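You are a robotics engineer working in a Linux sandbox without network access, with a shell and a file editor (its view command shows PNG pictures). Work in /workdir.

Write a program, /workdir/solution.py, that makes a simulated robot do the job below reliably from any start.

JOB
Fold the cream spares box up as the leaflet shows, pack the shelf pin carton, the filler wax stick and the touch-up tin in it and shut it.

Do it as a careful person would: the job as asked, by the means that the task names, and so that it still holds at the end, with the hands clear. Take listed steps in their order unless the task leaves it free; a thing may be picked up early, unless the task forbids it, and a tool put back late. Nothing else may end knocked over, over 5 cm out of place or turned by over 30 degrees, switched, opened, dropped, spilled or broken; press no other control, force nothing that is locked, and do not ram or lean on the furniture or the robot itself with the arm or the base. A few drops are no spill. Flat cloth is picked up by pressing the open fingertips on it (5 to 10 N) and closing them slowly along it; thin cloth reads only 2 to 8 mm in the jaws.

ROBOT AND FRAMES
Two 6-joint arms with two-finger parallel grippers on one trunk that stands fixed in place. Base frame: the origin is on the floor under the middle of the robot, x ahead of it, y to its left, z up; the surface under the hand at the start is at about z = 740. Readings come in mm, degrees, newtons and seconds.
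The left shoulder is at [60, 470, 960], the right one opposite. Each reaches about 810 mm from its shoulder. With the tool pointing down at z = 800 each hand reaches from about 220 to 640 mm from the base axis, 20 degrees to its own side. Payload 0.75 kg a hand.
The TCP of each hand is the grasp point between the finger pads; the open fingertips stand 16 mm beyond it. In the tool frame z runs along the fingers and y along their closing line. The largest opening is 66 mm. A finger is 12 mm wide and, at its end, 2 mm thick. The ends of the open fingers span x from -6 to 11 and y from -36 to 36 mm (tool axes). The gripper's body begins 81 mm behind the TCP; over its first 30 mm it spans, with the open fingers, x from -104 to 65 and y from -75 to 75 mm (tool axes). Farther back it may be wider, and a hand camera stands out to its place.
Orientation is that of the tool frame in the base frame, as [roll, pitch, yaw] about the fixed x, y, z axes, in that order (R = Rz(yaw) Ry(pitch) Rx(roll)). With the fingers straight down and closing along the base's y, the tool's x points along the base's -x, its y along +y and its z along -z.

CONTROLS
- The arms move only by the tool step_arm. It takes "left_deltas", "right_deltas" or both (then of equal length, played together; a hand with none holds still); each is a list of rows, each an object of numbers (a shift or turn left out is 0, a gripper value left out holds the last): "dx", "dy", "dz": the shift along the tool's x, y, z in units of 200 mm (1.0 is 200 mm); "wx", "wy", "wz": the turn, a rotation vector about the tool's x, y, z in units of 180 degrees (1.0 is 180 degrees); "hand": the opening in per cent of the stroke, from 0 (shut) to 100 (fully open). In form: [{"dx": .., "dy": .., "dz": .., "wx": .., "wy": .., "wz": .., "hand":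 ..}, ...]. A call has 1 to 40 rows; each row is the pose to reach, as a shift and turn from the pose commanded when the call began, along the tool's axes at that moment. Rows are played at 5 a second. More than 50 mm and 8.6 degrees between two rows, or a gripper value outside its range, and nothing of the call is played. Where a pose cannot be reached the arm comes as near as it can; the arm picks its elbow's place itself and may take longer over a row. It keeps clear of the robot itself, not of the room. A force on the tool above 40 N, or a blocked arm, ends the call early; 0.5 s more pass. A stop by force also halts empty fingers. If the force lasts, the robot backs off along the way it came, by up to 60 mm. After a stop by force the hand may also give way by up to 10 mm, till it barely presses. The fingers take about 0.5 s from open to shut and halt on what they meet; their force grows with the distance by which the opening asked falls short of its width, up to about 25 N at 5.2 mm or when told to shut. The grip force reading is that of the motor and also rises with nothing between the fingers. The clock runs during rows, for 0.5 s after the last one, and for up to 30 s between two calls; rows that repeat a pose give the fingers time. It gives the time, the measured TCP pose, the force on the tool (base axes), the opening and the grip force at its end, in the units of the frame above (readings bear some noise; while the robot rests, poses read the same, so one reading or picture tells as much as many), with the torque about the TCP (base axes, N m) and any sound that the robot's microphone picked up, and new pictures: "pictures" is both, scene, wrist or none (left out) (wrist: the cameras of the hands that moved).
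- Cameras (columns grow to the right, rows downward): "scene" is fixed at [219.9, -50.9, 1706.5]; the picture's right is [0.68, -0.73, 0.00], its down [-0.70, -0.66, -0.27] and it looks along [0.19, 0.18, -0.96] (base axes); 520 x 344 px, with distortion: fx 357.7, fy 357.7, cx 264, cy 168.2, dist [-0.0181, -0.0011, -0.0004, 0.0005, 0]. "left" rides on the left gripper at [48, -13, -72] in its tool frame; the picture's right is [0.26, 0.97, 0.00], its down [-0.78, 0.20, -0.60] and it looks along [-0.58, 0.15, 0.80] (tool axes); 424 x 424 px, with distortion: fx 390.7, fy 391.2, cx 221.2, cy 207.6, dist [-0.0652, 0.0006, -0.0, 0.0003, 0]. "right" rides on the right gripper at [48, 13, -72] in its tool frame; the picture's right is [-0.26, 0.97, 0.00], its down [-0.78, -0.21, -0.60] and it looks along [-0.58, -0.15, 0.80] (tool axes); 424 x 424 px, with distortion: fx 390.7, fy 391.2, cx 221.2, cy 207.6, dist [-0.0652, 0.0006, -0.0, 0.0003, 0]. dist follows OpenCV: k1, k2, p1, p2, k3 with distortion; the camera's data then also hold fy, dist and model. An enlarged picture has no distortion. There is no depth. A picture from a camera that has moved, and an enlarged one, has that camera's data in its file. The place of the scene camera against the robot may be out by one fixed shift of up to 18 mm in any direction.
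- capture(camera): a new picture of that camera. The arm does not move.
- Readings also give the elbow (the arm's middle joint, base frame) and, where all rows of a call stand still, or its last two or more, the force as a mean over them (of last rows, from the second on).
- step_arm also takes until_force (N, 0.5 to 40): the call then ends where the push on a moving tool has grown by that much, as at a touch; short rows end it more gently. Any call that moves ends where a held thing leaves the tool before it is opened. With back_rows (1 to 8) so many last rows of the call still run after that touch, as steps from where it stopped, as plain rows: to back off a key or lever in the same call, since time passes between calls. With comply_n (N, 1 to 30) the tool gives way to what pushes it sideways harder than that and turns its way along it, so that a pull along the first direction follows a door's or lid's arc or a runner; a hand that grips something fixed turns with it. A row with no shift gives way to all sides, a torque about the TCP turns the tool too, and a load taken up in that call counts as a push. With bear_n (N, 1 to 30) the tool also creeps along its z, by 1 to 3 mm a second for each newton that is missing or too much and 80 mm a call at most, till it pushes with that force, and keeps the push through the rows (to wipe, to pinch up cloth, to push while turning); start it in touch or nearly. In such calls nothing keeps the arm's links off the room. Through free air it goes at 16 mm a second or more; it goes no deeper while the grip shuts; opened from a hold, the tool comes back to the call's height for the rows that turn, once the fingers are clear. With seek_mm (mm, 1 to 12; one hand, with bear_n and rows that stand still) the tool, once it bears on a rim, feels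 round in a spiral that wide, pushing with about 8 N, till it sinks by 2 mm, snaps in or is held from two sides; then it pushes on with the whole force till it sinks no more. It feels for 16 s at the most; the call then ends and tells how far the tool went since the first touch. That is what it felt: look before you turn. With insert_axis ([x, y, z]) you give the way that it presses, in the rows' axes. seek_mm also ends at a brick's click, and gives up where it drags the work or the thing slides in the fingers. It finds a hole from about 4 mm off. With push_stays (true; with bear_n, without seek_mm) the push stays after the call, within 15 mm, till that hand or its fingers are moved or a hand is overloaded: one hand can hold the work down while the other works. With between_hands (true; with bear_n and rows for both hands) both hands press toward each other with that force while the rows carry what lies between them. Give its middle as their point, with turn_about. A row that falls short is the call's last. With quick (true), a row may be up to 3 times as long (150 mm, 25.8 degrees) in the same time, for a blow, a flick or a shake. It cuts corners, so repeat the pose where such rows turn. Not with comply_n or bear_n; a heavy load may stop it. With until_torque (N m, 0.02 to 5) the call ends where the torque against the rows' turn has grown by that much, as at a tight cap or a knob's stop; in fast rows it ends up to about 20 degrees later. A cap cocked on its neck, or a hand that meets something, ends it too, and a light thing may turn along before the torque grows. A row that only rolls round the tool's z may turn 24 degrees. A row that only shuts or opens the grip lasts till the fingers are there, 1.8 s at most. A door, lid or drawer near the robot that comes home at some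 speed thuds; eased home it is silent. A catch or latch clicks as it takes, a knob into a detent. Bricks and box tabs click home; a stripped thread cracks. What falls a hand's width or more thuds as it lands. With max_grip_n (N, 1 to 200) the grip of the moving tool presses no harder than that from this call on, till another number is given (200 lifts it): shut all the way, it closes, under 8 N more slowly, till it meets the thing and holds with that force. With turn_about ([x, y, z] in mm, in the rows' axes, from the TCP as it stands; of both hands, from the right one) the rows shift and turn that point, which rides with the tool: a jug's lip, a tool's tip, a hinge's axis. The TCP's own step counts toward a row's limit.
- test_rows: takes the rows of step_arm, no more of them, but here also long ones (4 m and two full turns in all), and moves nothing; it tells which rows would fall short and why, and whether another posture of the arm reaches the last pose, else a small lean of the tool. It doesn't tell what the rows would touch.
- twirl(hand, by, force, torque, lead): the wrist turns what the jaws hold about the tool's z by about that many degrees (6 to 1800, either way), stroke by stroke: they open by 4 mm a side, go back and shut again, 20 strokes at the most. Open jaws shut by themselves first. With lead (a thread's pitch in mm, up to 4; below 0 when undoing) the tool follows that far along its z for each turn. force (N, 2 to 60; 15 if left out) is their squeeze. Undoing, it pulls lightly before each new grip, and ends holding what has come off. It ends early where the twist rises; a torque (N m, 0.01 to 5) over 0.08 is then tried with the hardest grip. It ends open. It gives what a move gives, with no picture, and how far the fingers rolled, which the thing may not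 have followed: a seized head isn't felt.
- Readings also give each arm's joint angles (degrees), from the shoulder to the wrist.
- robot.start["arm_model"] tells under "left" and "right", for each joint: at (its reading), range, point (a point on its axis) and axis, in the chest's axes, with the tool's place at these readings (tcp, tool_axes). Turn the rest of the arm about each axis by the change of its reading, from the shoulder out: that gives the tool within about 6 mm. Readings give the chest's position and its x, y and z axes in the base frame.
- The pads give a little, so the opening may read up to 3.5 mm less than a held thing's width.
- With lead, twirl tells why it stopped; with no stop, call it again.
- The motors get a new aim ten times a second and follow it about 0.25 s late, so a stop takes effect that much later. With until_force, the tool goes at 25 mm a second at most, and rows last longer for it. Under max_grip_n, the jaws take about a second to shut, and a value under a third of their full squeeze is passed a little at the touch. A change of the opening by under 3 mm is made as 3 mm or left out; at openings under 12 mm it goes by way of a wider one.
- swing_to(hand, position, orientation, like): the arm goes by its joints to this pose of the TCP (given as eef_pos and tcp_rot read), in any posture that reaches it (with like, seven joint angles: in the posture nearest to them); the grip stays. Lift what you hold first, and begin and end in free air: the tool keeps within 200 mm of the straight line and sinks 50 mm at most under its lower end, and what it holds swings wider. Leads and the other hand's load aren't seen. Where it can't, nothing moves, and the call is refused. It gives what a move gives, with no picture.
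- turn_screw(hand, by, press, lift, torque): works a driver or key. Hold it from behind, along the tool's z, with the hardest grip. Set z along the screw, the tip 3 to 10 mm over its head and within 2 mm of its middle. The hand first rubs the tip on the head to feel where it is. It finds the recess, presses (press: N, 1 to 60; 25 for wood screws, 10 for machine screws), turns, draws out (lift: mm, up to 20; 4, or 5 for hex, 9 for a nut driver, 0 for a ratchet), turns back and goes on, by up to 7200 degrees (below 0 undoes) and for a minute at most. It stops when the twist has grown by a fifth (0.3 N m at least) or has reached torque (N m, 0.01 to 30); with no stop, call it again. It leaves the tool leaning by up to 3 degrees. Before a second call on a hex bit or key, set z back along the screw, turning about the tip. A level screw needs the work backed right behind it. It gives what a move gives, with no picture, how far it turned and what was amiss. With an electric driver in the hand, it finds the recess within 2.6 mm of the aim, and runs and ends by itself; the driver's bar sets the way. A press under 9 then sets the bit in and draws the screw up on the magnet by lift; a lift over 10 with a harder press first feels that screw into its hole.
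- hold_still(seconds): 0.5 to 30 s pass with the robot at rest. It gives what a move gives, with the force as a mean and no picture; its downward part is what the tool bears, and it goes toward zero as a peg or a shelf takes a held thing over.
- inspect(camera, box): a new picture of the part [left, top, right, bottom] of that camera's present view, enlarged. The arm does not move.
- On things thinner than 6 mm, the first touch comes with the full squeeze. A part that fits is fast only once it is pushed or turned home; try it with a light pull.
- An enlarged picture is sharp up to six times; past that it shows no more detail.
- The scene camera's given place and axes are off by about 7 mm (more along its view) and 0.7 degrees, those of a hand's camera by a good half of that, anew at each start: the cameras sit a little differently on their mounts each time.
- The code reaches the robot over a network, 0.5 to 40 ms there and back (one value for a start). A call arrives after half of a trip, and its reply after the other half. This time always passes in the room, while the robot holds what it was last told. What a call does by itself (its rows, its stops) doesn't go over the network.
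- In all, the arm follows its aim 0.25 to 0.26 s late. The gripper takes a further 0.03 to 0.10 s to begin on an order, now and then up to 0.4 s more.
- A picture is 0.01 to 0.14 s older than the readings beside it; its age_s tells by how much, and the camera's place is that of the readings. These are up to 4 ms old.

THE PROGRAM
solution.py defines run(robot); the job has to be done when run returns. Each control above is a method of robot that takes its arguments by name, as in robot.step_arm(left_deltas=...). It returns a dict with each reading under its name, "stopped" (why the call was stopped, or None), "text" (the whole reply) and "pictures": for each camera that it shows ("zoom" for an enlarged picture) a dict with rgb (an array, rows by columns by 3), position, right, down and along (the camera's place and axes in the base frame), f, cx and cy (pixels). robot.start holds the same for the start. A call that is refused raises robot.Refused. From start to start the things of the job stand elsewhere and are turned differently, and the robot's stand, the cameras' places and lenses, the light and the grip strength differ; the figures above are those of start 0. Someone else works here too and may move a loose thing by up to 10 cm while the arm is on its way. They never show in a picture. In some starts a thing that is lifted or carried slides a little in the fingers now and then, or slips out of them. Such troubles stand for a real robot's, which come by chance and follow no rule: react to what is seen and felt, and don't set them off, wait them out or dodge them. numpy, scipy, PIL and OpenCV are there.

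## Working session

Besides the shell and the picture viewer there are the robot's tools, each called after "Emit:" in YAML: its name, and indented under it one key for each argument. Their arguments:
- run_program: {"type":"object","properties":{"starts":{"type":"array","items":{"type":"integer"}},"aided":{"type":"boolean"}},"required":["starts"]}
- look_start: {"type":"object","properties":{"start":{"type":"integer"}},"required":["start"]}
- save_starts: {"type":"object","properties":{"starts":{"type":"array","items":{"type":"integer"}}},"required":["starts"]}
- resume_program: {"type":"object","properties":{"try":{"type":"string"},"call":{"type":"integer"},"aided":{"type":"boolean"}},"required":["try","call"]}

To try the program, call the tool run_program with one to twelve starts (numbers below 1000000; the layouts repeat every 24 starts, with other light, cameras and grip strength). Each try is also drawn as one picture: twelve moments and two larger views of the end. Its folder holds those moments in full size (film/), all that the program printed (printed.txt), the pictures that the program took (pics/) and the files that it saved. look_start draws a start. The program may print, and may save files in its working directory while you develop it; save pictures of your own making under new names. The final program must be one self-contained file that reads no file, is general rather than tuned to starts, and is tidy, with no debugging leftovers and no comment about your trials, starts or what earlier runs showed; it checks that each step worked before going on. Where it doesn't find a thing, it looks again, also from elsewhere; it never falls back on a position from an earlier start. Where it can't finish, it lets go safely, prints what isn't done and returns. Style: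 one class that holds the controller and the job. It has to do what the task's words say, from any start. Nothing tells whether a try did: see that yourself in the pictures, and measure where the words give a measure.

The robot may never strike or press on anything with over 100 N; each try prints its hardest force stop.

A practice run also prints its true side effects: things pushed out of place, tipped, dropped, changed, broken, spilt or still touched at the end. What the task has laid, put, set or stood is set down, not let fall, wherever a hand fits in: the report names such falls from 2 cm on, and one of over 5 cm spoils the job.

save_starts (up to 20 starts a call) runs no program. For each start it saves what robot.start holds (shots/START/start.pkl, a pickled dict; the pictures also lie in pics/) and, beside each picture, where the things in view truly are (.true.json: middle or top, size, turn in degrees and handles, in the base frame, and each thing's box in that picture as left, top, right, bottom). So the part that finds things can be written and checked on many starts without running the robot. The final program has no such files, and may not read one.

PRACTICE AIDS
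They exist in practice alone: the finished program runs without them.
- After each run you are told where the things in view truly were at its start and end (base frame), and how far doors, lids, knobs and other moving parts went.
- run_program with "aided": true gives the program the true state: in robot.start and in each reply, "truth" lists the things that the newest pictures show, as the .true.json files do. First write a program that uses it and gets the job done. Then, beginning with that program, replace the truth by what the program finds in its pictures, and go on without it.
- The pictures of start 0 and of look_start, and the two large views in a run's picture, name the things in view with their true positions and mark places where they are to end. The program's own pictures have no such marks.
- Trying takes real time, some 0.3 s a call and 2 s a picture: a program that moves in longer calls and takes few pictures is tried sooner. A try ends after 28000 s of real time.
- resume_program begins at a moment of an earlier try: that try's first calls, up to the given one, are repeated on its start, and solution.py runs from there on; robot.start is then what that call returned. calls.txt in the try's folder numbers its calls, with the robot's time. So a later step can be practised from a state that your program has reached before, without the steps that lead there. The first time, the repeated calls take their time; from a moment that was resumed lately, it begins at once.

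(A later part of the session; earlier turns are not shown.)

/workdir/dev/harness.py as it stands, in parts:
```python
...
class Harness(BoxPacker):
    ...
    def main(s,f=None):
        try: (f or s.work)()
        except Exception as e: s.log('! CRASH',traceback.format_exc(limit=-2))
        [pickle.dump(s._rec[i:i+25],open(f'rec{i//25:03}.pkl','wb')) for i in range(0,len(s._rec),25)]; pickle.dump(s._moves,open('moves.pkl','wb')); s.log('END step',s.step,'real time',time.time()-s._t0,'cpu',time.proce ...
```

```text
truly, at the end (base frame, mm): cream spares box middle [352.0, 1.0, 741.0], turned -91.0 degrees; shelf pin carton middle [483.0, 336.0, 749.0], turned -106.0 degrees; cream spares box inside top [356.0, 1.0, 743.0], turned -91.0 degrees; filler wax stick middle [643.0, 289.0, 748.0], turned -113.0 degrees; touch-up tin middle [487.0, -303.0, 750.0], turned -146.0 degrees; cream spares box left lid wing middle [408.0, 104.0, 855.0], turned to 0.0 degrees (shut 90.0, open 0.0); cream spares box right lid wing middle [405.0, -105.0, 855.0], turned to 0.0 degrees (shut 90.0, open 0.0); cream spares box right wall top middle [350.0, -130.0, 793.0], turned to 34.5 degrees (shut 90.0, open 0.0); cream spares box right inner wall middle [350.0, -102.0, 805.0], turned to 77.2 degrees (shut 90.0, open 0.0); cream spares box left wall top middle [353.0, 91.0, 803.0], turned to 87.4 degrees (shut 90.0, open 0.0); cream spares box right outer wall middle [350.0, -112.0, 766.0], turned to 51.8 degrees (shut 90.0, open 0.0); cream spares box left outer wall middle [353.0, 94.0, 772.0], turned to 89.5 degrees (shut 90.0, open 0.0); cream spares box left back ear middle [384.0, 90.0, 771.0], turned to 89.5 degrees (shut 90.0, open 0.0); cream spares box left inner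 wall middle [353.0, 87.0, 773.0], turned to 91.9 degrees (shut 90.0, open 0.0); cream spares box left front ear middle [322.0, 91.0, 771.0], turned to 89.5 degrees (shut 90.0, open 0.0); cream spares box right back ear middle [381.0, -84.0, 771.0], turned to 102.6 degrees (shut 90.0, open 0.0)
truly, parts that move: cream spares box right outer wall turns from 90 (shut) to 0 (open) degrees: -0 at the start, -0 to 90.6 on the way, 51.8 at the end; cream spares box right back ear turns from 90 (shut) to 0 (open) degrees: 0 at the start, -0.1 to 172 on the way, 102.6 at the end; cream spares box right wall top turns from 90 (shut) to 0 (open) degrees: 0 at the start, -0.1 to 61.2 on the way, 34.5 at the end; cream spares box back wall turns from 90 (shut) to 0 (open) degrees: -0 at the start, -0 to 89.5 on the way, 89.5 at the end; cream spares box right inner wall turns from 90 (shut) to 0 (open) degrees: 0 at the start, -0.1 to 138 on the way, 77.2 at the end; cream spares box right front ear turns from 90 (shut) to 0 (open) degrees: -0 at the start, -23.6 to 163.9 on the way, 97.1 at the end; cream spares box right lid wing turns from 90 (shut) to 0 (open) degrees: 0 at the start, 0 to 0 on the way, 0 at the end; cream spares box front wall turns from 90 (shut) to 0 (open) degrees: -0 at the start, -0 to 144.9 on the way, 89.1 at the end
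Trouble while trying to lock the right side: stopped in row 18 (right hand): the force on the tool passed its limit at 40 N (the readings are from after the stop); the commanded pose is now the measured one
Trouble while trying to lock the right side: stopped in row 18 (right hand): the force on the tool passed its limit at 40 N (the readings are from after the stop); the commanded pose is now the measured one
Trouble while trying to lock the right side: stopped in row 19 (right hand): the force on the tool passed its limit at 40 N (the readings are from after the stop); the commanded pose is now the measured one
Trouble while trying to lock the right side: stopped in row 18 (right hand): the force on the tool passed its limit at 40 N (the readings are from after the stop); the commanded pose is now the measured one
Stopped: could not lock the right side. Not done: lock the right side; straighten the box; pack the shelf pin carton; pack the filler wax stick; pack the touch-up tin; straighten the box; fold the tuck flap; fold the left lid wing; fold the right lid wing; straighten the box; tuck the lid in; press the lid shut.

start 260: the program ran to its end; ended at 1356 s after 897 calls; force stops 0; side effects: none; picture: runs/060_start260/film.png
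truly, at the start (base frame, mm): cream spares box middle [246.0, 10.0, 741.0], turned -118.0 degrees; shelf pin carton middle [506.0, 189.0, 749.0], turned 130.0 degrees; cream spares box inside top [250.0, 8.0, 743.0], turned -118.0 degrees; filler wax stick middle [452.0, 386.0, 748.0], turned 103.0 degrees; touch-up tin middle [384.0, -285.0, 750.0], turned -67.0 degrees; cream spares box left inner wall middle [336.0, 179.0, 741.0], turned to 0.0 degrees (shut 90.0, open 0.0); cream spares box left wall top middle [321.0, 149.0, 741.0], turned to 0.0 degrees (shut 90.0, open 0.0); cream spares box left outer wall middle [305.0, 119.0, 741.0], turned to -0.0 degrees (shut 90.0, open 0.0); cream spares box back wall middle [321.0, -30.0, 741.0], turned to -0.0 degrees (shut 90.0, open 0.0); cream spares box right back ear middle [267.0, -130.0, 741.0], turned to 0.0 degrees (shut 90.0, open 0.0); cream spares box right outer wall middle [188.0, -100.0, 741.0], turned to -0.0 degrees (shut 90.0, open 0.0); cream spares box left front ear middle [226.0, 149.0, 741.0], turned to -0.0 degrees (shut 90.0, open 0.0); cream spares box left back ear middle [373.0, 71.0, 741.0], turned to 0.0 degrees (shut 90.0, open 0.0); cream spares box lid middle [394.0, -69.0, 741.0], turned to -0.0 degrees (shut 90.0, open 0.0); cream spares box right lid wing middle [346.0, -161.0, 741.0], turned to 0.0 degrees (shut 90.0, open 0.0); cream spares box right wall top middle [172.0, -130.0, 741.0], turned to 0.0 degrees (shut 90.0, open 0.0)
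truly, at the end (base frame, mm): cream spares box middle [344.0, 4.0, 741.0], turned -93.0 degrees; cream spares box left wall top middle [348.0, 94.0, 803.0], turned to 87.4 degrees (shut 90.0, open 0.0); cream spares box right wall top middle [340.0, -86.0, 803.0], turned to 87.6 degrees (shut 90.0, open 0.0); cream spares box left outer wall middle [348.0, 98.0, 772.0], turned to 89.5 degrees (shut 90.0, open 0.0); cream spares box left lid wing middle [349.0, 86.0, 778.0], turned to 89.0 degrees (shut 90.0, open 0.0); cream spares box left inner wall middle [348.0, 90.0, 773.0], turned to 91.9 degrees (shut 90.0, open 0.0); cream spares box left front ear middle [317.0, 96.0, 771.0], turned to 89.5 degrees (shut 90.0, open 0.0); cream spares box right outer wall middle [340.0, -89.0, 772.0], turned to 89.6 degrees (shut 90.0, open 0.0); cream spares box right inner wall middle [340.0, -82.0, 773.0], turned to 91.8 degrees (shut 90.0, open 0.0); cream spares box right lid wing middle [341.0, -77.0, 778.0], turned to 91.7 degrees (shut 90.0, open 0.0); cream spares box right front ear middle [309.0, -84.0, 771.0], turned to 90.0 degrees (shut 90.0, open 0.0); cream spares box lid middle [344.0, 4.0, 800.0], turned to 91.4 degrees (shut 90.0, open 0.0); cream spares box back wall middle [397.0, 2.0, 772.0], turned to 91.1 degrees (shut 90.0, open 0.0); cream spares box tuck flap middle [293.0, 6.0, 771.0], turned to 88.1 degrees (shut 90.0, open 0.0); cream spares box front wall middle [290.0, 7.0, 772.0], turned to 89.3 degrees (shut 90.0, open 0.0)
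truly, parts that move: cream spares box left inner wall turns from 90 (shut) to 0 (open) degrees: 0 at the start, 0 to 109.5 on the way, 91.9 at the end; cream spares box left wall top turns from 90 (shut) to 0 (open) degrees: 0 at the start, 0 to 98.3 on the way, 87.4 at the end; cream spares box left outer wall turns from 90 (shut) to 0 (open) degrees: -0 at the start, -0 to 90.9 on the way, 89.5 at the end; cream spares box back wall turns from 90 (shut) to 0 (open) degrees: -0 at the start, -0 to 91.1 on the way, 91.1 at the end; cream spares box right back ear turns from 90 (shut) to 0 (open) degrees: 0 at the start, -0.1 to 172 on the way, 90.1 at the end; cream spares box right outer wall turns from 90 (shut) to 0 (open) degrees: -0 at the start, -0 to 90.6 on the way, 89.6 at the end; cream spares box left front ear turns from 90 (shut) to 0 (open) degrees: -0 at the start, -26 to 166.6 on the way, 89.5 at the end; cream spares box left back ear turns from 90 (shut) to 0 (open) degrees: 0 at the start, 0 to 172 on the way, 89.5 at the end
The box is folded, packed and shut.
```

```bash
cd /workdir && ls runs/060_start250 runs/060_start250/film && ls runs/060_start250/pics | wc -l && grep -n -i "stop" runs/060_start250/calls.txt | head -5 | cut -c1-200; grep -n -i "stop" runs/060_start254/calls.txt | head -5| cut -c1-200; sed -n 590,640p runs/060_start250/calls.txt | cut -c1-150
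```

```text
runs/060_start250:
calls.txt
film
film.png
pics
printed.txt
solution.py

runs/060_start250/film:
00_0s.png
01_34s.png
02_80s.png
03_129s.png
04_183s.png
05_254s.png
06_404s.png
07_559s.png
08_693s.png
09_810s.png
10_1000s.png
11_1164s.png
338
590 908.9 s inspect
591 911.1 s step_arm
592 916.4 s step_arm
593 917.5 s step_arm
594 919.2 s step_arm
595 920.2 s hold_still
596 921.9 s step_arm
597 923.7 s step_arm
598 925.4 s step_arm
599 926.3 s step_arm
600 928.2 s step_arm
601 929.2 s hold_still
602 931.0 s step_arm
603 932.7 s step_arm
604 934.4 s step_arm
605 935.4 s step_arm
606 936.7 s step_arm
607 937.7 s hold_still
608 939.5 s step_arm
609 941.2 s step_arm
610 942.9 s step_arm
611 943.9 s step_arm
612 945.2 s step_arm
613 949.9 s step_arm
614 951.3 s step_arm
615 953.2 s step_arm
616 955.1 s step_arm
617 957.9 s step_arm
618 958.6 s step_arm
619 959.5 s step_arm
620 960.7 s step_arm
621 962.6 s step_arm
622 964.6 s step_arm
623 967.3 s step_arm
624 968.0 s step_arm
625 969.1 s step_arm
626 970.2 s step_arm
627 972.1 s step_arm
628 974.1 s step_arm
629 976.8 s step_arm
630 979.1 s step_arm
631 980.6 s swing_to
632 981.8 s step_arm
633 986.3 s step_arm
634 987.8 s swing_to
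635 988.9 s step_arm
636 988.9 s inspect
637 989.9 s hold_still
638 990.0 s capture
639 991.0 s hold_still
640 991.0 s capture
```

View /workdir/runs/060_start250/film.png

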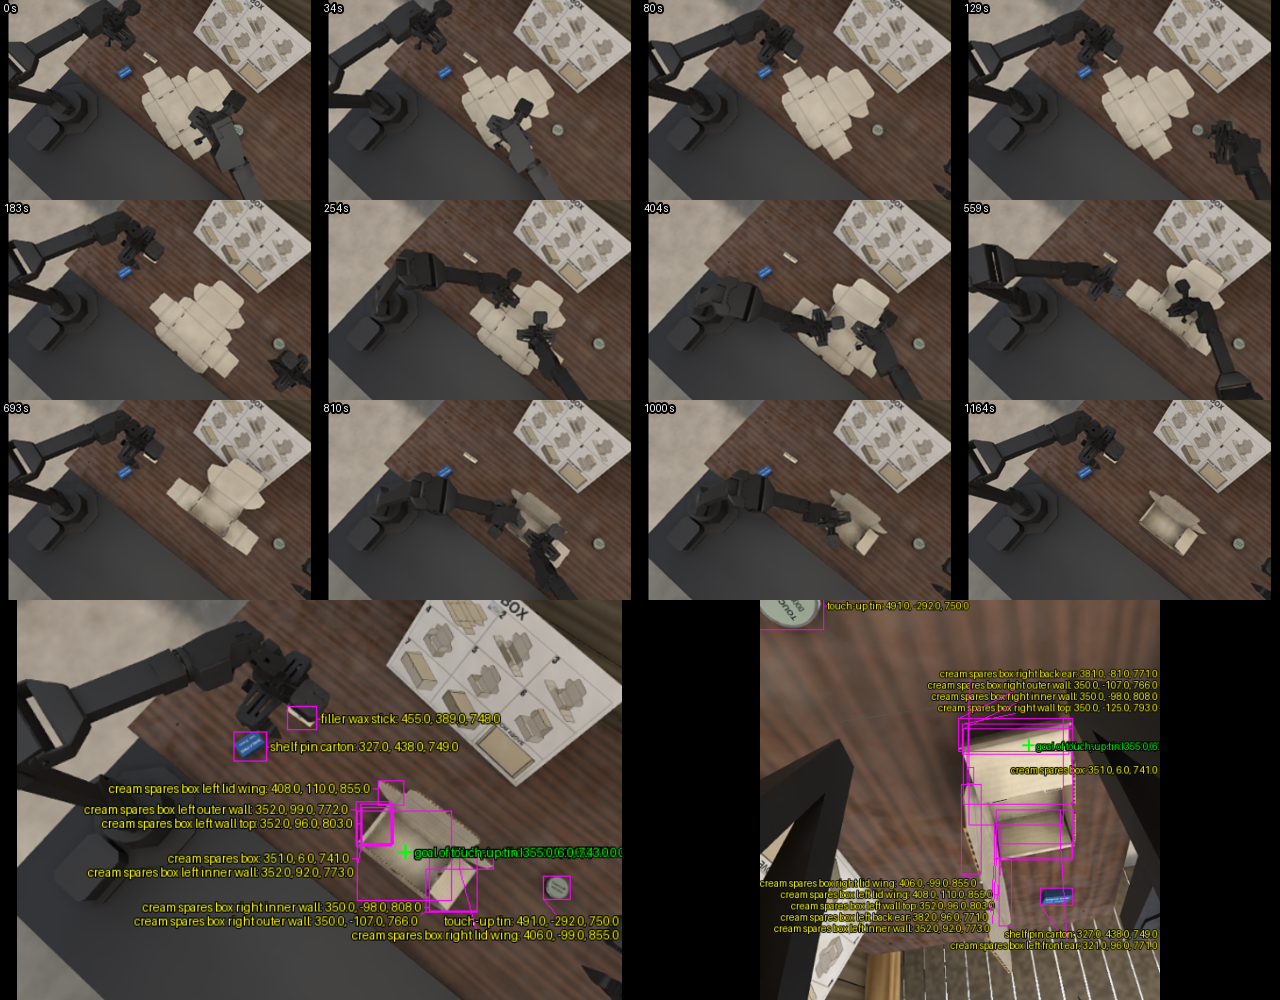

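```bash
cd /workdir && cat dev/harness.py
```

```text
"""Dev only: logging, records, checkpoints, truth-based sight."""
import pickle, time, os, glob, traceback, sys
from lib import true_box
from job import *
SHORT={'back wall':'BW','front wall':'FW','left back ear':'LBE','left front ear':'LFE','right back ear':'RBE','right front ear':'RFE','left inner wall':'LI','right inner wall':'RI','left wall top':'LT','right wall top':'RT','left outer wall':'LO','right outer wall':'RO','lid':'LID','tuck flap':'TUCK','left lid wing':'LW','right lid wing':'RW'}
def where(n=3): return '/'.join([f.name for f in traceback.extract_stack() if f.filename.endswith('job.py') and f.name not in('work','attempt','move','shift','play','call','look','__enter__','__exit__','<listcomp>')][-n:])
class Harness(BoxPacker):
    stop_after=None; tries=9
    def __init__(s,robot):
        s._f=open('log.txt','w'); s._t0=time.time(); s._rec=[]; s._moves=[]; s.n=0; s._truth=None; s.known={}; s.items={}; s.step=0; s.raw_box=None
        if not robot.start.get('pictures'): robot.start['pictures']=pickle.load(open(f"/workdir/shots/{int(os.getcwd().split('_start')[-1].split('_')[0])%24}/start.pkl",'rb'))['pictures']
        super().__init__(robot); s.note(robot.start); s.resumed=None
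        if robot.start.get('clock',0)>0:
            key=s._key(robot.start); fs=sorted(glob.glob(f'/workdir/runs/*/ck_*_{key}.pkl'))
            if not fs:
                st=os.getcwd().split('_start')[-1].split('_')[0]
                fs=sorted(glob.glob(f'/workdir/runs/*_start{st}/ck_*.pkl'),key=lambda f:(-round(abs(float(f.split('_')[-2])-robot.start['clock']),0),f))
            s.__dict__.update(pickle.load(open(fs[-1],'rb'))); s.resumed=fs[-1]; s.log('resumed',fs[-1],key)
    def _key(s,r): return f"{r['clock']:.1f}_{round(r['left_eef_pos'][0])}"
    def log(s,*a):
        np.set_printoptions(precision=1,suppress=True,linewidth=250)
        print(f"[{s.n} {s.readings.get('clock',0):.0f}s]",*[round(float(x),2) if isinstance(x,(float,np.floating)) else x for x in a],file=s._f,flush=True)
    def note(s,r):
        t=r.get('truth')
        if not t: return
        s._truth=t; s.known.update({x['name'][17:]:x['now'] for x in t if 'now' in x}); s.items.update({x['name']:x for x in t if x['name'] in THINGS})
        b=[x for x in t if x['name']=='cream spares box']
        if b: s.raw_box=true_box(t,all(abs(a)<2 for a in s.known.values())); s.btilt=b[0]['tilt']
    def true_box(s): return s.gauge@s.raw_box
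    def true_thing(s,n): x=s.items[n]; return s.gauge@pose((*x['centre'][:2],x['foot_top_z'][0]),turn(Z,x['yaw']))
    def call(s,control,**k):
        try: r=super().call(control,**k)
        except s.robot.Refused as e: s.n+=1; s.log('! REFUSED',control,where(),e); raise
        s.n+=1; s.note(r)
        if r.get('stopped'): s.log('! STOPPED',where(),r['stopped'])
        ex=[l for l in r['text'].split('\n') if not l.startswith(('left_','right_','chest','clock','taken','stops so far')) and 'times; it has' not in l and 'joints allow' not in l and (r.get('stopped') or '##') not in l]
        if ex: s.log('! text:',where(),ex)
        for c,p in (r.get('pictures') or {}).items():
            s._rec.append(dict(n=s.n,cam=k.get('camera',c),pic=p,known=dict(s.known),items=dict(s.items),raw_box=s.raw_box,gauge=getattr(s,'gauge',None),angles=dict(s.angles),things=dict(s.things),read={a:b for a,b in s.readings.items() if a not in('pictures','text','truth','arm_model')},box=s.box.copy(),offset=dict(s.offset),tilt=dict(s.tilt),tint=dict(s.tint),mount=dict(s.mount),scene_fix=s.scene_fix.copy(),tag=getattr(s,'tag',None),where=where(),step=s.step))
        return r
    def play(s,paths,**k):
        a0=dict(s.known); b0=s.raw_box; start={h:(s.goal[h],0,s.grip[h]) for h in SIDE}
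        try: return super().play(paths,**k)
        finally:
            s._moves.append(dict(n=s.n,where=where(),box=s.box.copy(),paths={h:[start[h]]+list(paths.get(h,[])) for h in SIDE},a0=a0,a1=dict(s.known)))
            o=[]
            for h in paths:
                T=s.tip(h); o+=[h[0],T[:3,3],'e',T[:3,3]-s.at(h)[:3,3],'F',(s.box[:3,:3].T@s.readings[h+'_force']).round().astype(int),'w',s.opening(h)]
            o+=[f'{SHORT[k]}={v:.0f}' for k,v in s.known.items() if abs(v-a0.get(k,0))>1.2]
            if b0 is not None:
                D=inv(b0)@s.raw_box
                if norm(D[:2,3])>1.5 or abs(D[1,0])>.012 or s.btilt>1: o+=['BOXMOVE',D[:2,3],rotvec(D[:3,:3])[2],'tilt',s.btilt]
            s.log(' .',where(),*o)
    def attempt(s,name,action,done):
        count=[0]
        def act():
            count[0]+=1
            if count[0]>s.tries: raise KeyError('dev: too many tries')
            s.log('DO',name,count[0])
            try: action()
            except Exception as e: s.log('! FAIL',repr(e)[:200],[f'{x.name}:{x.lineno}' for x in traceback.extract_tb(e.__traceback__)][1:]); raise
        a0=dict(s.known); super().attempt(name,act,done); s.step+=1
        if count[0]:
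            s.checkpoint(); s.log('DONE',s.step,name,'x',count[0],*[f'{SHORT[k]}={v:.0f}' for k,v in s.known.items() if abs(v-a0.get(k,0))>1.5],'box',s.box[:2,3],rotvec(s.box[:3,:3])[2])
    def checkpoint(s):
        r=s.call('hold_still',seconds=0.5)
        pickle.dump({k:v for k,v in s.__dict__.items() if not k.startswith('_') and k not in('robot','readings')},open(f'ck_{s.n}_s{s.step}_{s._key(r)}.pkl','wb'))
    def survey(s):
        super().survey()
        if s.raw_box is not None: s.gauge=s.box@inv(s.raw_box); s.log('gauge',apply(s.gauge,s.raw_box[:3,3])-s.raw_box[:3,3],rotvec(s.gauge[:3,:3]))
    def locate(s,*names): s.tag=('locate',s.n,names); super().locate(*names); s.tag=None
    def spot_thing(s,name,*a):
        s.tag=('spot',s.n,name); r=super().spot_thing(name,*a); s.tag=None; return r
    def fitted(s,views,box,a,names,misfit):
        if s.raw_box is None: D=inv(s.box)@box; return s.log('  V',where(2),f'mis={misfit:.3f}','moved',D[:2,3],rotvec(D[:3,:3])[2],*[f"{SHORT[n]}={a[n]:.0f}" for n in a if n in names or abs(a[n]-s.angles[n])>2])
        D=inv(s.true_box())@box; e=np.r_[D[:2,3],rotvec(D[:3,:3])[2]]; K=s.known
        bad=[n for n in a if abs(a[n]-K[n])>(7 if n in names or n in('lid','front wall','back wall') else 22)]
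        s.log('? V' if bad or abs(e[:2]).max()>2.5 or abs(e[2])>1 or misfit>.025 else '  V',where(2),f'mis={misfit:.3f}',e,*[f"{SHORT[n]}={a[n]:.0f}/{K[n]:.0f}" for n in a if n in names or n in bad])
    def matched(s,name,camera,place,score):
        if name not in s.items: return s.log('  T',name,camera,score,place[:2,3])
        D=inv(s.true_thing(name))@place; e=np.r_[D[:2,3],0 if is_round(name) else (rotvec(D[:3,:3])[2]+90)%180-90]; hit=score>(.1 if camera=='box' else .25)
        s.log('? T' if hit and abs(e).max()>6 or not hit and (camera!='box' or abs(e).max()<50) else '  T',name,camera,score,e)
    def steps(s): return super().steps()[s.step:s.stop_after]
    def main(s,f=None):
        try: (f or s.work)()
        except Exception as e: s.log('! CRASH',traceback.format_exc(limit=-2))
        [pickle.dump(s._rec[i:i+25],open(f'rec{i//25:03}.pkl','wb')) for i in range(0,len(s._rec),25)]; pickle.dump(s._moves,open('moves.pkl','wb')); s.log('END step',s.step,'real time',time.time()-s._t0,'cpu',time.process_time())
```

```bash
cd /workdir && sed -n 640,705p runs/060_start250/calls.txt | tr '\n' ';' ; echo; ls runs/060_start250/pics | grep png | tail -42 | tr '\n' ' '; echo;  ls runs/060_start254/pics | grep png | tail -42 | tr '\n' ' '; cat dev/mont.py
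```

```text
640 991.0 s capture;641 994.3 s swing_to;642 996.1 s step_arm;643 998.2 s step_arm;644 1000.1 s step_arm;645 1001.7 s step_arm;646 1005.2 s step_arm;647 1005.2 s inspect;648 1006.3 s hold_still;649 1006.3 s capture;650 1009.3 s step_arm;651 1014.0 s step_arm;652 1015.2 s swing_to;653 1015.9 s swing_to;654 1016.7 s step_arm;655 1017.4 s step_arm;656 1019.9 s step_arm;657 1021.4 s swing_to;658 1022.4 s step_arm;659 1023.1 s step_arm;660 1026.4 s step_arm;661 1027.8 s swing_to;662 1029.0 s step_arm;663 1029.0 s inspect;664 1030.0 s hold_still;665 1030.0 s capture;666 1031.1 s hold_still;667 1031.1 s capture;668 1036.1 s swing_to;669 1037.8 s step_arm;670 1040.0 s step_arm;671 1041.9 s step_arm;672 1043.5 s step_arm;673 1047.0 s step_arm;674 1047.0 s inspect;675 1048.1 s hold_still;676 1048.1 s capture;677 1052.1 s step_arm;678 1056.8 s step_arm;679 1057.6 s swing_to;680 1058.3 s swing_to;681 1059.0 s step_arm;682 1060.0 s step_arm;683 1062.5 s step_arm;684 1064.0 s swing_to;685 1064.9 s step_arm;686 1065.7 s step_arm;687 1069.0 s step_arm;688 1070.4 s swing_to;689 1071.5 s step_arm;690 1071.5 s inspect;691 1072.6 s hold_still;692 1072.6 s capture;693 1073.7 s hold_still;694 1073.7 s capture;695 1078.6 s swing_to;696 1080.5 s step_arm;697 1082.6 s step_arm;698 1084.5 s step_arm;699 1086.1 s step_arm;700 1089.6 s step_arm;701 1089.7 s inspect;702 1090.7 s hold_still;703 1090.7 s capture;704 1094.5 s step_arm;705 1099.4 s step_arm;
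536_zoom.png 538_left.png 540_right.png 549_zoom.png 551_left.png 560_zoom.png 562_left.png 578_zoom.png 603_zoom.png 605_left.png 607_right.png 608_zoom.png 610_left.png 612_right.png 621_zoom.png 623_right.png 632_zoom.png 634_right.png 643_zoom.png 690_zoom.png 692_left.png 694_right.png 702_zoom.png 704_right.png 718_zoom.png 720_left.png 722_right.png 729_zoom.png 731_right.png 746_zoom.png 748_left.png 750_right.png 757_zoom.png 759_right.png 774_zoom.png 776_left.png 778_right.png 785_zoom.png 787_right.png 801_zoom.png 803_left.png 805_right.png 
558_zoom.png 560_left.png 562_right.png 570_zoom.png 572_left.png 582_zoom.png 584_left.png 600_zoom.png 625_zoom.png 627_left.png 629_right.png 630_zoom.png 632_left.png 634_right.png 642_zoom.png 644_right.png 654_zoom.png 656_right.png 664_zoom.png 712_zoom.png 714_left.png 716_right.png 723_zoom.png 725_right.png 739_zoom.png 741_left.png 743_right.png 751_zoom.png 753_right.png 767_zoom.png 769_left.png 771_right.png 778_zoom.png 780_right.png 795_zoom.png 797_left.png 799_right.png 806_zoom.png 808_right.png 823_zoom.png 825_left.png 827_right.png import sys,glob
from PIL import Image,ImageDraw
# mont.py run cols scale [ids...]  -> tmp/a.png
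run=sorted(glob.glob(f'/workdir/runs/{sys.argv[1]}*'))[-1]; cols=int(sys.argv[2]); sc=float(sys.argv[3])
fs=sorted(f for f in glob.glob(run+'/pics/*.png') if '/000_' not in f)
if len(sys.argv)>4:
    sel=[]
    for a in sys.argv[4:]:
        if ':' in a: sel+=fs[slice(*[int(x) if x else None for x in a.split(':')])]
        else: sel+=[f for f in fs if f.split('/')[-1].startswith(a.zfill(3)+'_')]
    fs=sel
ims=[Image.open(f).convert('RGB') for f in fs]
w=int(max(i.width for i in ims)*sc); h=int(max(i.height for i in ims)*sc)
W=Image.new('RGB',(w*cols,h*((len(ims)+cols-1)//cols)))
for k,(f,i) in enumerate(zip(fs,ims)):
    if i.width==i.height: i=i.rotate(180)
    i=i.point(lambda v:int(255*(v/255)**0.75))
    i=i.resize((int(i.width*sc),int(i.height*sc)),Image.LANCZOS); ImageDraw.Draw(i).text((3,3),f.split('/')[-1][:-4],fill=(0,255,0))
    W.paste(i,((k%cols)*w,(k//cols)*h))
W.save('/workdir/tmp/a.png'); print(run,len(ims),W.size)
```

```bash
cd /workdir && sed -n 520,592p runs/060_start250/calls.txt | tr '\n' ';' ; echo; echo; sed -n 560,660p runs/060_start254/calls.txt | tr '\n' ';'; cat dev/tabs.py; python3 dev/mont.py 060_start250 4 0.75 643 690 692 694 702 704 718 720
```

```text
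520 771.9 s step_arm;521 773.1 s step_arm;522 778.4 s step_arm;523 779.2 s step_arm;524 780.3 s step_arm;525 781.3 s step_arm;526 784.9 s step_arm;527 791.8 s step_arm;528 791.9 s inspect;529 794.2 s step_arm;530 799.5 s step_arm;531 801.2 s step_arm;532 802.5 s step_arm;533 803.5 s hold_still;534 805.2 s step_arm;535 807.0 s step_arm;536 808.7 s step_arm;537 810.1 s step_arm;538 811.2 s step_arm;539 815.9 s step_arm;540 817.3 s step_arm;541 819.2 s step_arm;542 821.2 s step_arm;543 823.9 s step_arm;544 825.2 s step_arm;545 826.2 s step_arm;546 828.5 s step_arm;547 829.8 s swing_to;548 831.0 s step_arm;549 833.8 s step_arm;550 836.9 s swing_to;551 838.2 s step_arm;552 838.2 s inspect;553 839.2 s hold_still;554 839.3 s capture;555 840.3 s hold_still;556 840.3 s capture;557 844.1 s inspect;558 845.1 s hold_still;559 845.1 s capture;560 846.2 s hold_still;561 846.2 s capture;562 851.6 s swing_to;563 853.3 s step_arm;564 855.5 s step_arm;565 857.4 s step_arm;566 858.9 s step_arm;567 861.0 s swing_to;568 861.9 s step_arm;569 861.9 s inspect;570 862.9 s hold_still;571 863.0 s capture;572 865.1 s step_arm;573 866.5 s step_arm;574 867.4 s step_arm;575 868.9 s step_arm;576 871.9 s step_arm;577 878.4 s hold_still;578 879.9 s step_arm;579 881.9 s step_arm;580 881.9 s inspect;581 882.9 s hold_still;582 883.0 s capture;583 885.9 s step_arm;584 887.0 s step_arm;585 890.8 s step_arm;586 899.3 s hold_still;587 901.2 s step_arm;588 901.9 s step_arm;589 908.9 s step_arm;590 908.9 s inspect;591 911.1 s step_arm;592 916.4 s step_arm;

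560 832.5 s step_arm;561 834.4 s step_arm;562 836.3 s step_arm;563 839.0 s step_arm;564 840.4 s step_arm;565 841.1 s step_arm;566 843.8 s step_arm;567 846.9 s swing_to;568 848.0 s step_arm;569 850.3 s step_arm;570 851.6 s swing_to;571 852.8 s step_arm;572 852.8 s inspect;573 853.8 s hold_still;574 853.8 s capture;575 854.9 s hold_still;576 854.9 s capture;577 858.9 s inspect;578 859.9 s hold_still;579 859.9 s capture;580 861.0 s hold_still;581 861.0 s capture;582 866.1 s swing_to;583 867.8 s step_arm;584 870.0 s step_arm;585 871.9 s step_arm;586 873.4 s step_arm;587 875.4 s swing_to;588 876.4 s step_arm;589 876.4 s inspect;590 877.4 s hold_still;591 877.4 s capture;592 879.5 s step_arm;593 880.9 s step_arm;594 881.8 s step_arm;595 883.3 s step_arm;596 886.3 s step_arm;597 892.8 s hold_still;598 894.3 s step_arm;599 896.2 s step_arm;600 896.3 s inspect;601 897.3 s hold_still;602 897.3 s capture;603 900.0 s step_arm;604 901.2 s step_arm;605 904.9 s step_arm;606 913.4 s hold_still;607 915.4 s step_arm;608 916.1 s step_arm;609 923.0 s step_arm;610 923.0 s inspect;611 925.2 s step_arm;612 931.0 s step_arm;613 932.7 s step_arm;614 934.1 s step_arm;615 935.2 s hold_still;616 936.9 s step_arm;617 938.7 s step_arm;618 940.5 s step_arm;619 941.6 s step_arm;620 943.4 s step_arm;621 944.4 s hold_still;622 946.2 s step_arm;623 948.0 s step_arm;624 949.7 s step_arm;625 950.6 s step_arm;626 952.7 s step_arm;627 953.7 s hold_still;628 955.5 s step_arm;629 957.2 s step_arm;630 958.9 s step_arm;631 959.9 s step_arm;632 961.0 s step_arm;633 965.7 s step_arm;634 967.0 s step_arm;635 969.0 s step_arm;636 970.9 s step_arm;637 973.6 s step_arm;638 974.4 s step_arm;639 975.3 s step_arm;640 976.4 s step_arm;641 978.3 s step_arm;642 980.3 s step_arm;643 983.0 s step_arm;644 983.7 s step_arm;645 984.7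 s step_arm;646 985.8 s step_arm;647 987.7 s step_arm;648 989.7 s step_arm;649 992.4 s step_arm;650 994.7 s step_arm;651 996.2 s swing_to;652 997.3 s step_arm;653 1001.9 s step_arm;654 1003.3 s swing_to;655 1004.4 s step_arm;656 1004.4 s inspect;657 1005.5 s hold_still;658 1005.5 s capture;659 1006.5 s hold_still;660 1006.5 s capture;from data import *
for d in sorted(sum([glob.glob(f'/workdir/runs/{r}_*') for r in sys.argv[1:]],[])):
    try: M=pickle.load(open(d+'/moves.pkl','rb'))
    except: continue
    for h in SIDE:
        o=[]
        for m in M:
            a=m['a1']
            if ('side' in m['where']) and len(m['paths'][h])>1 and a.get(h+' wall top',0)+a.get(h+' inner wall',0)>165:
                p=apply(panel_pose(h+' inner wall',a),(62.55,0,0)); t=f"{abs(p[0]):.1f}/{p[2]:.1f}"
                if not o or o[-1][1]!=t: o.append((m['where'].split('/')[-1][:3]+str(int(m['paths'][h][-1][2])),t))
        if o: print(d[-11:],h[0],' '.join(a+':'+b for a,b in o[:9]))
/workdir/runs/060_start250 8 (1560, 636)
```

View /workdir/tmp/a.png

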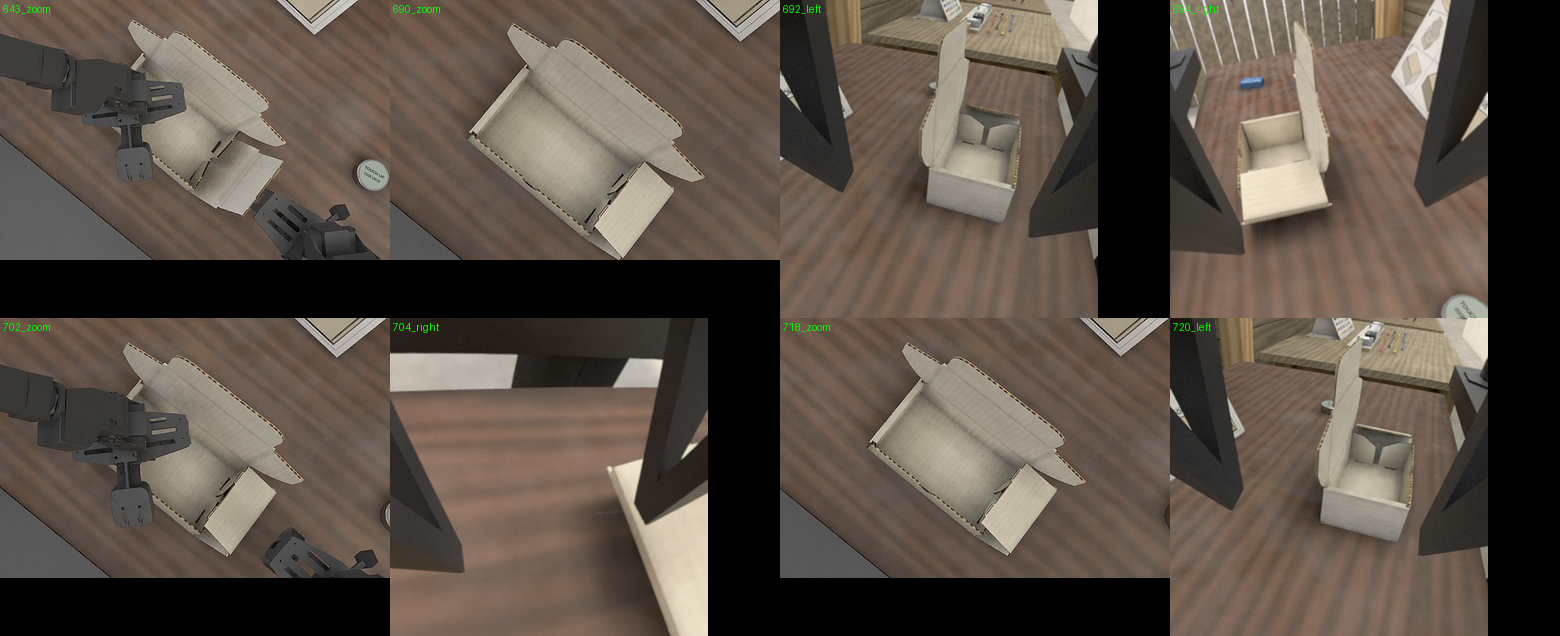

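```bash
cd /workdir && cat > solution.py <<'EOF'
import sys; sys.path.insert(0,'/workdir/dev')
from harness import *
class H(Harness):
    stop_after=1
def run(robot):
    H(robot).main()
EOF
cd dev; python3 tabs.py 059 057 | cut -c1-170 | head -42
```

```text
057_start10 l pin0:86.9/1.9 pin0:86.9/1.0 pin0:86.9/0.9 pin24:85.6/1.1 pre0:85.6/0.8 pre0:86.7/0.1 unp0:85.6/0.2
057_start10 r pin0:86.9/2.0 pin0:87.0/2.0 pin0:86.9/0.9 pin24:85.7/1.0 pre0:85.7/0.8 pre0:86.9/0.1 unp0:85.6/0.2
057_start13 l pin0:87.0/1.9 pin0:86.8/1.9 pin0:86.9/0.9 pin24:85.6/1.0 pre0:85.6/0.9 pre0:86.1/0.2 unp0:85.7/0.1
057_start13 r pin0:87.0/2.0 pin0:86.9/0.9 pin24:85.7/1.0 pre0:85.6/0.9 pre0:86.1/0.1 unp0:85.6/0.2
/057_start2 l pin0:86.9/1.8 pin0:86.8/1.9 pin0:86.9/0.9 pin0:87.0/0.8 pin24:85.6/1.0 pre0:85.7/1.0 pre0:85.6/1.0 pre0:85.6/0.2
/057_start2 r pin0:86.9/1.9 pin0:86.8/0.9 pin0:86.9/0.8 pin24:85.6/1.0 pre0:86.7/0.1 unp0:85.6/0.1
/057_start3 l pin0:86.9/2.1 pin0:87.0/1.1 pin24:85.7/1.2 pin0:87.0/1.1 pin0:86.9/0.8 pin0:87.0/0.8 pin24:85.7/0.9 pre0:85.6/0.8 pre0:86.7/0.1
/057_start3 r pin0:86.8/1.9 pin0:87.0/1.0 pin0:86.9/1.0 pin24:85.6/1.1 pre0:85.6/0.8 pre0:86.8/0.1 unp0:85.6/0.1
/057_start4 l pin0:86.9/2.0 pin0:87.0/1.0 pin0:86.9/1.0 pin24:85.6/1.1 pre0:85.7/1.0 pre0:85.7/0.2 unp0:85.6/0.2
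/057_start4 r pin0:86.9/2.1 pin0:86.9/1.3 pin0:86.9/1.2 pin24:85.6/1.4 pin0:86.9/1.3 pin0:86.9/1.0 pin24:85.6/1.2 pre0:85.6/1.1 pre0:86.8/0.2
/057_start6 l pin0:85.0/2.3 pin0:86.9/1.8 pin0:86.8/1.0 pin0:86.8/0.9 pin24:85.6/1.1 pre0:85.7/0.9 pre0:86.2/0.1 unp0:85.7/0.2 pre0:85.6/0.2
/057_start6 r pin0:81.7/2.4 tra66:85.7/1.3 rol62:85.8/1.2 rol29:85.7/1.2 pin0:87.0/1.1 pin0:87.0/0.8 pin24:85.6/0.9 pre0:85.7/0.5 pre0:86.7/-0.0
/057_start7 l pin0:87.0/1.6 pin0:86.9/1.6 pin0:87.0/0.8 pin0:86.9/0.8 pin24:85.6/0.9 pre0:85.6/0.7 pre0:85.6/0.1 hov66:85.7/0.1
/057_start7 r pin0:86.8/1.9 pin0:87.0/1.9 pin0:86.9/0.9 pin0:86.9/0.8 pin24:85.7/1.0 pre0:85.6/0.9 pre0:86.8/0.1 unp0:85.6/0.2
/057_start8 l pin0:86.9/1.9 pin0:86.9/1.2 pin0:87.0/1.1 pin24:85.7/1.2 pin0:87.0/1.1 pin0:87.0/1.2 pin0:86.9/0.8 pin24:85.6/1.0 pre0:85.7/1.0
/057_start8 r pin0:86.9/1.9 pin0:87.0/1.0 pin24:85.6/1.1 pre0:85.6/1.0 pre0:85.7/0.2 unp0:85.6/0.2
/059_start1 l pin0:86.9/1.8 pin0:86.9/0.9 pin24:85.6/1.0 pre0:85.6/0.9 pre0:85.6/0.2 unp0:85.7/0.2
/059_start1 r pin0:86.8/1.9 pin0:86.9/1.9 pin0:86.9/0.9 pin24:85.6/1.0 pre0:85.6/0.9 pre0:86.8/0.1 unp0:85.6/0.1
059_start11 l pin0:85.5/2.3 pin0:86.9/2.1 pin0:87.0/1.0 pin0:86.8/1.0 pin24:85.7/1.1 pre0:85.7/1.0 pre0:86.8/0.1 unp0:85.6/0.1 pre0:85.7/0.1
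059_start11 r pin0:86.8/2.1 pin0:86.9/2.1 pin0:86.8/0.9 pin0:86.9/0.9 pin24:85.6/1.0 pre0:85.7/0.9 pre0:86.3/0.2 unp0:85.7/0.1
059_start15 l pin0:86.9/2.2 pin0:86.9/2.1 pin0:86.8/1.0 pin24:85.7/1.2 pre0:86.9/0.4 unp0:85.7/0.6
059_start15 r pin0:86.9/2.0 pin0:87.0/2.0 pin0:86.9/1.0 pin0:86.9/0.9 pin24:85.6/1.0 pre0:85.6/0.9 pre0:86.8/0.1 unp0:85.7/0.2
059_start16 l pin0:86.9/1.9 pin0:86.9/1.0 pin0:86.9/0.9 pin24:85.6/1.1 pre0:85.7/1.1 pre0:85.6/1.0 pre0:86.7/0.1 unp0:85.6/0.2
059_start16 r pin0:85.5/2.3 pin0:86.9/1.9 pin0:86.9/0.9 pin24:85.7/1.0 pre0:85.9/0.5 pre0:86.1/0.1 unp0:85.6/0.2
059_start17 l pin0:86.9/2.1 pin0:87.0/1.0 pin0:86.9/1.0 pin24:85.6/1.1 pre0:85.6/1.0 pre0:86.7/0.2 unp0:85.6/0.2
059_start17 r pin0:86.9/1.8 pin0:86.9/1.0 pin0:86.8/1.0 pin24:85.7/1.0 pre0:85.7/0.9 pre0:85.7/0.2 unp0:85.6/0.2
059_start18 l pin0:86.9/2.1 pin0:87.0/2.1 pin0:86.9/1.0 pin0:86.9/0.9 pin24:85.6/1.1 hov24:85.7/1.1 pre0:85.7/1.0 pre0:86.7/0.2 unp0:85.6/0.3
059_start18 r pin0:86.9/2.0 pin0:87.0/2.0 pin0:86.9/1.0 pin0:86.9/0.9 pin24:85.6/1.1 pre0:86.9/0.4 pre0:86.9/0.1 unp0:85.6/0.2
059_start19 l pin0:85.1/2.3 pin0:86.9/2.1 pin0:86.9/1.0 pin0:86.8/0.9 pin24:85.6/1.1 pre0:85.6/1.0 pre0:86.8/0.2 unp0:85.6/0.2
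059_start19 r pin0:83.2/2.4 pin0:87.0/2.0 pin0:86.8/1.0 pin0:86.9/0.9 pin24:85.6/1.0 pre0:85.9/0.5 pre0:85.9/0.2 unp0:85.6/0.2
059_start21 l pin0:86.9/2.0 pin0:87.0/2.0 pin0:87.0/1.0 pin24:85.6/1.2 pre0:85.6/1.0 pre0:86.6/0.1 unp0:85.6/0.2
059_start21 r pin0:87.0/2.0 pin0:86.9/2.0 pin0:86.9/1.0 pin0:86.8/1.0 pin24:85.6/1.0 pre0:85.7/0.9 pre0:86.9/0.1 unp0:85.7/0.1
059_start22 l pin0:86.9/2.1 pin0:87.0/1.1 pin0:87.0/1.0 pin24:85.6/1.2 pre0:85.6/1.1 pre0:86.8/0.1 unp0:85.6/0.2
059_start22 r pin0:87.0/2.0 pin0:86.9/2.0 pin0:86.9/0.9 pin24:85.7/1.0 pre0:85.6/0.9 pre0:86.8/0.2 unp0:85.6/0.2
059_start23 l pin0:87.0/2.1 pin0:86.9/2.1 pin0:86.9/1.2 pin0:87.0/1.1 pin24:85.7/1.3 pin0:87.0/1.3 pin0:86.9/1.3 pin0:86.9/0.8 pin24:85.7/1.0
059_start23 r pin0:86.8/1.9 pin0:86.9/1.9 pin0:86.9/1.0 pin0:86.9/0.9 pin24:85.6/1.0 pre0:85.6/0.9 pre0:86.8/0.1 unp0:85.7/0.2
059_start29 l pin0:86.9/2.1 pin0:87.0/1.0 pin24:85.6/1.1 pre0:85.6/1.0 pre0:86.8/0.1 unp0:85.6/0.2
059_start29 r pin0:86.9/2.0 pin0:86.9/0.9 pin24:85.6/1.0 pre0:86.9/0.3 pre0:86.9/0.1 unp0:85.6/0.2
059_start33 l pin0:86.9/2.1 pin0:86.9/1.1 pin24:85.7/1.2 pin0:87.0/1.2 pin0:86.9/1.2 pin0:86.9/0.8 pin0:87.0/0.8 pin24:85.6/1.0 pre0:85.6/0.9
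059_start33 r pin0:85.1/2.3 pin0:87.0/2.0 pin0:86.8/0.9 pin0:86.9/0.9 pin24:85.7/1.0 pre0:85.6/0.9 pre0:86.6/0.1 unp0:85.6/0.2
```

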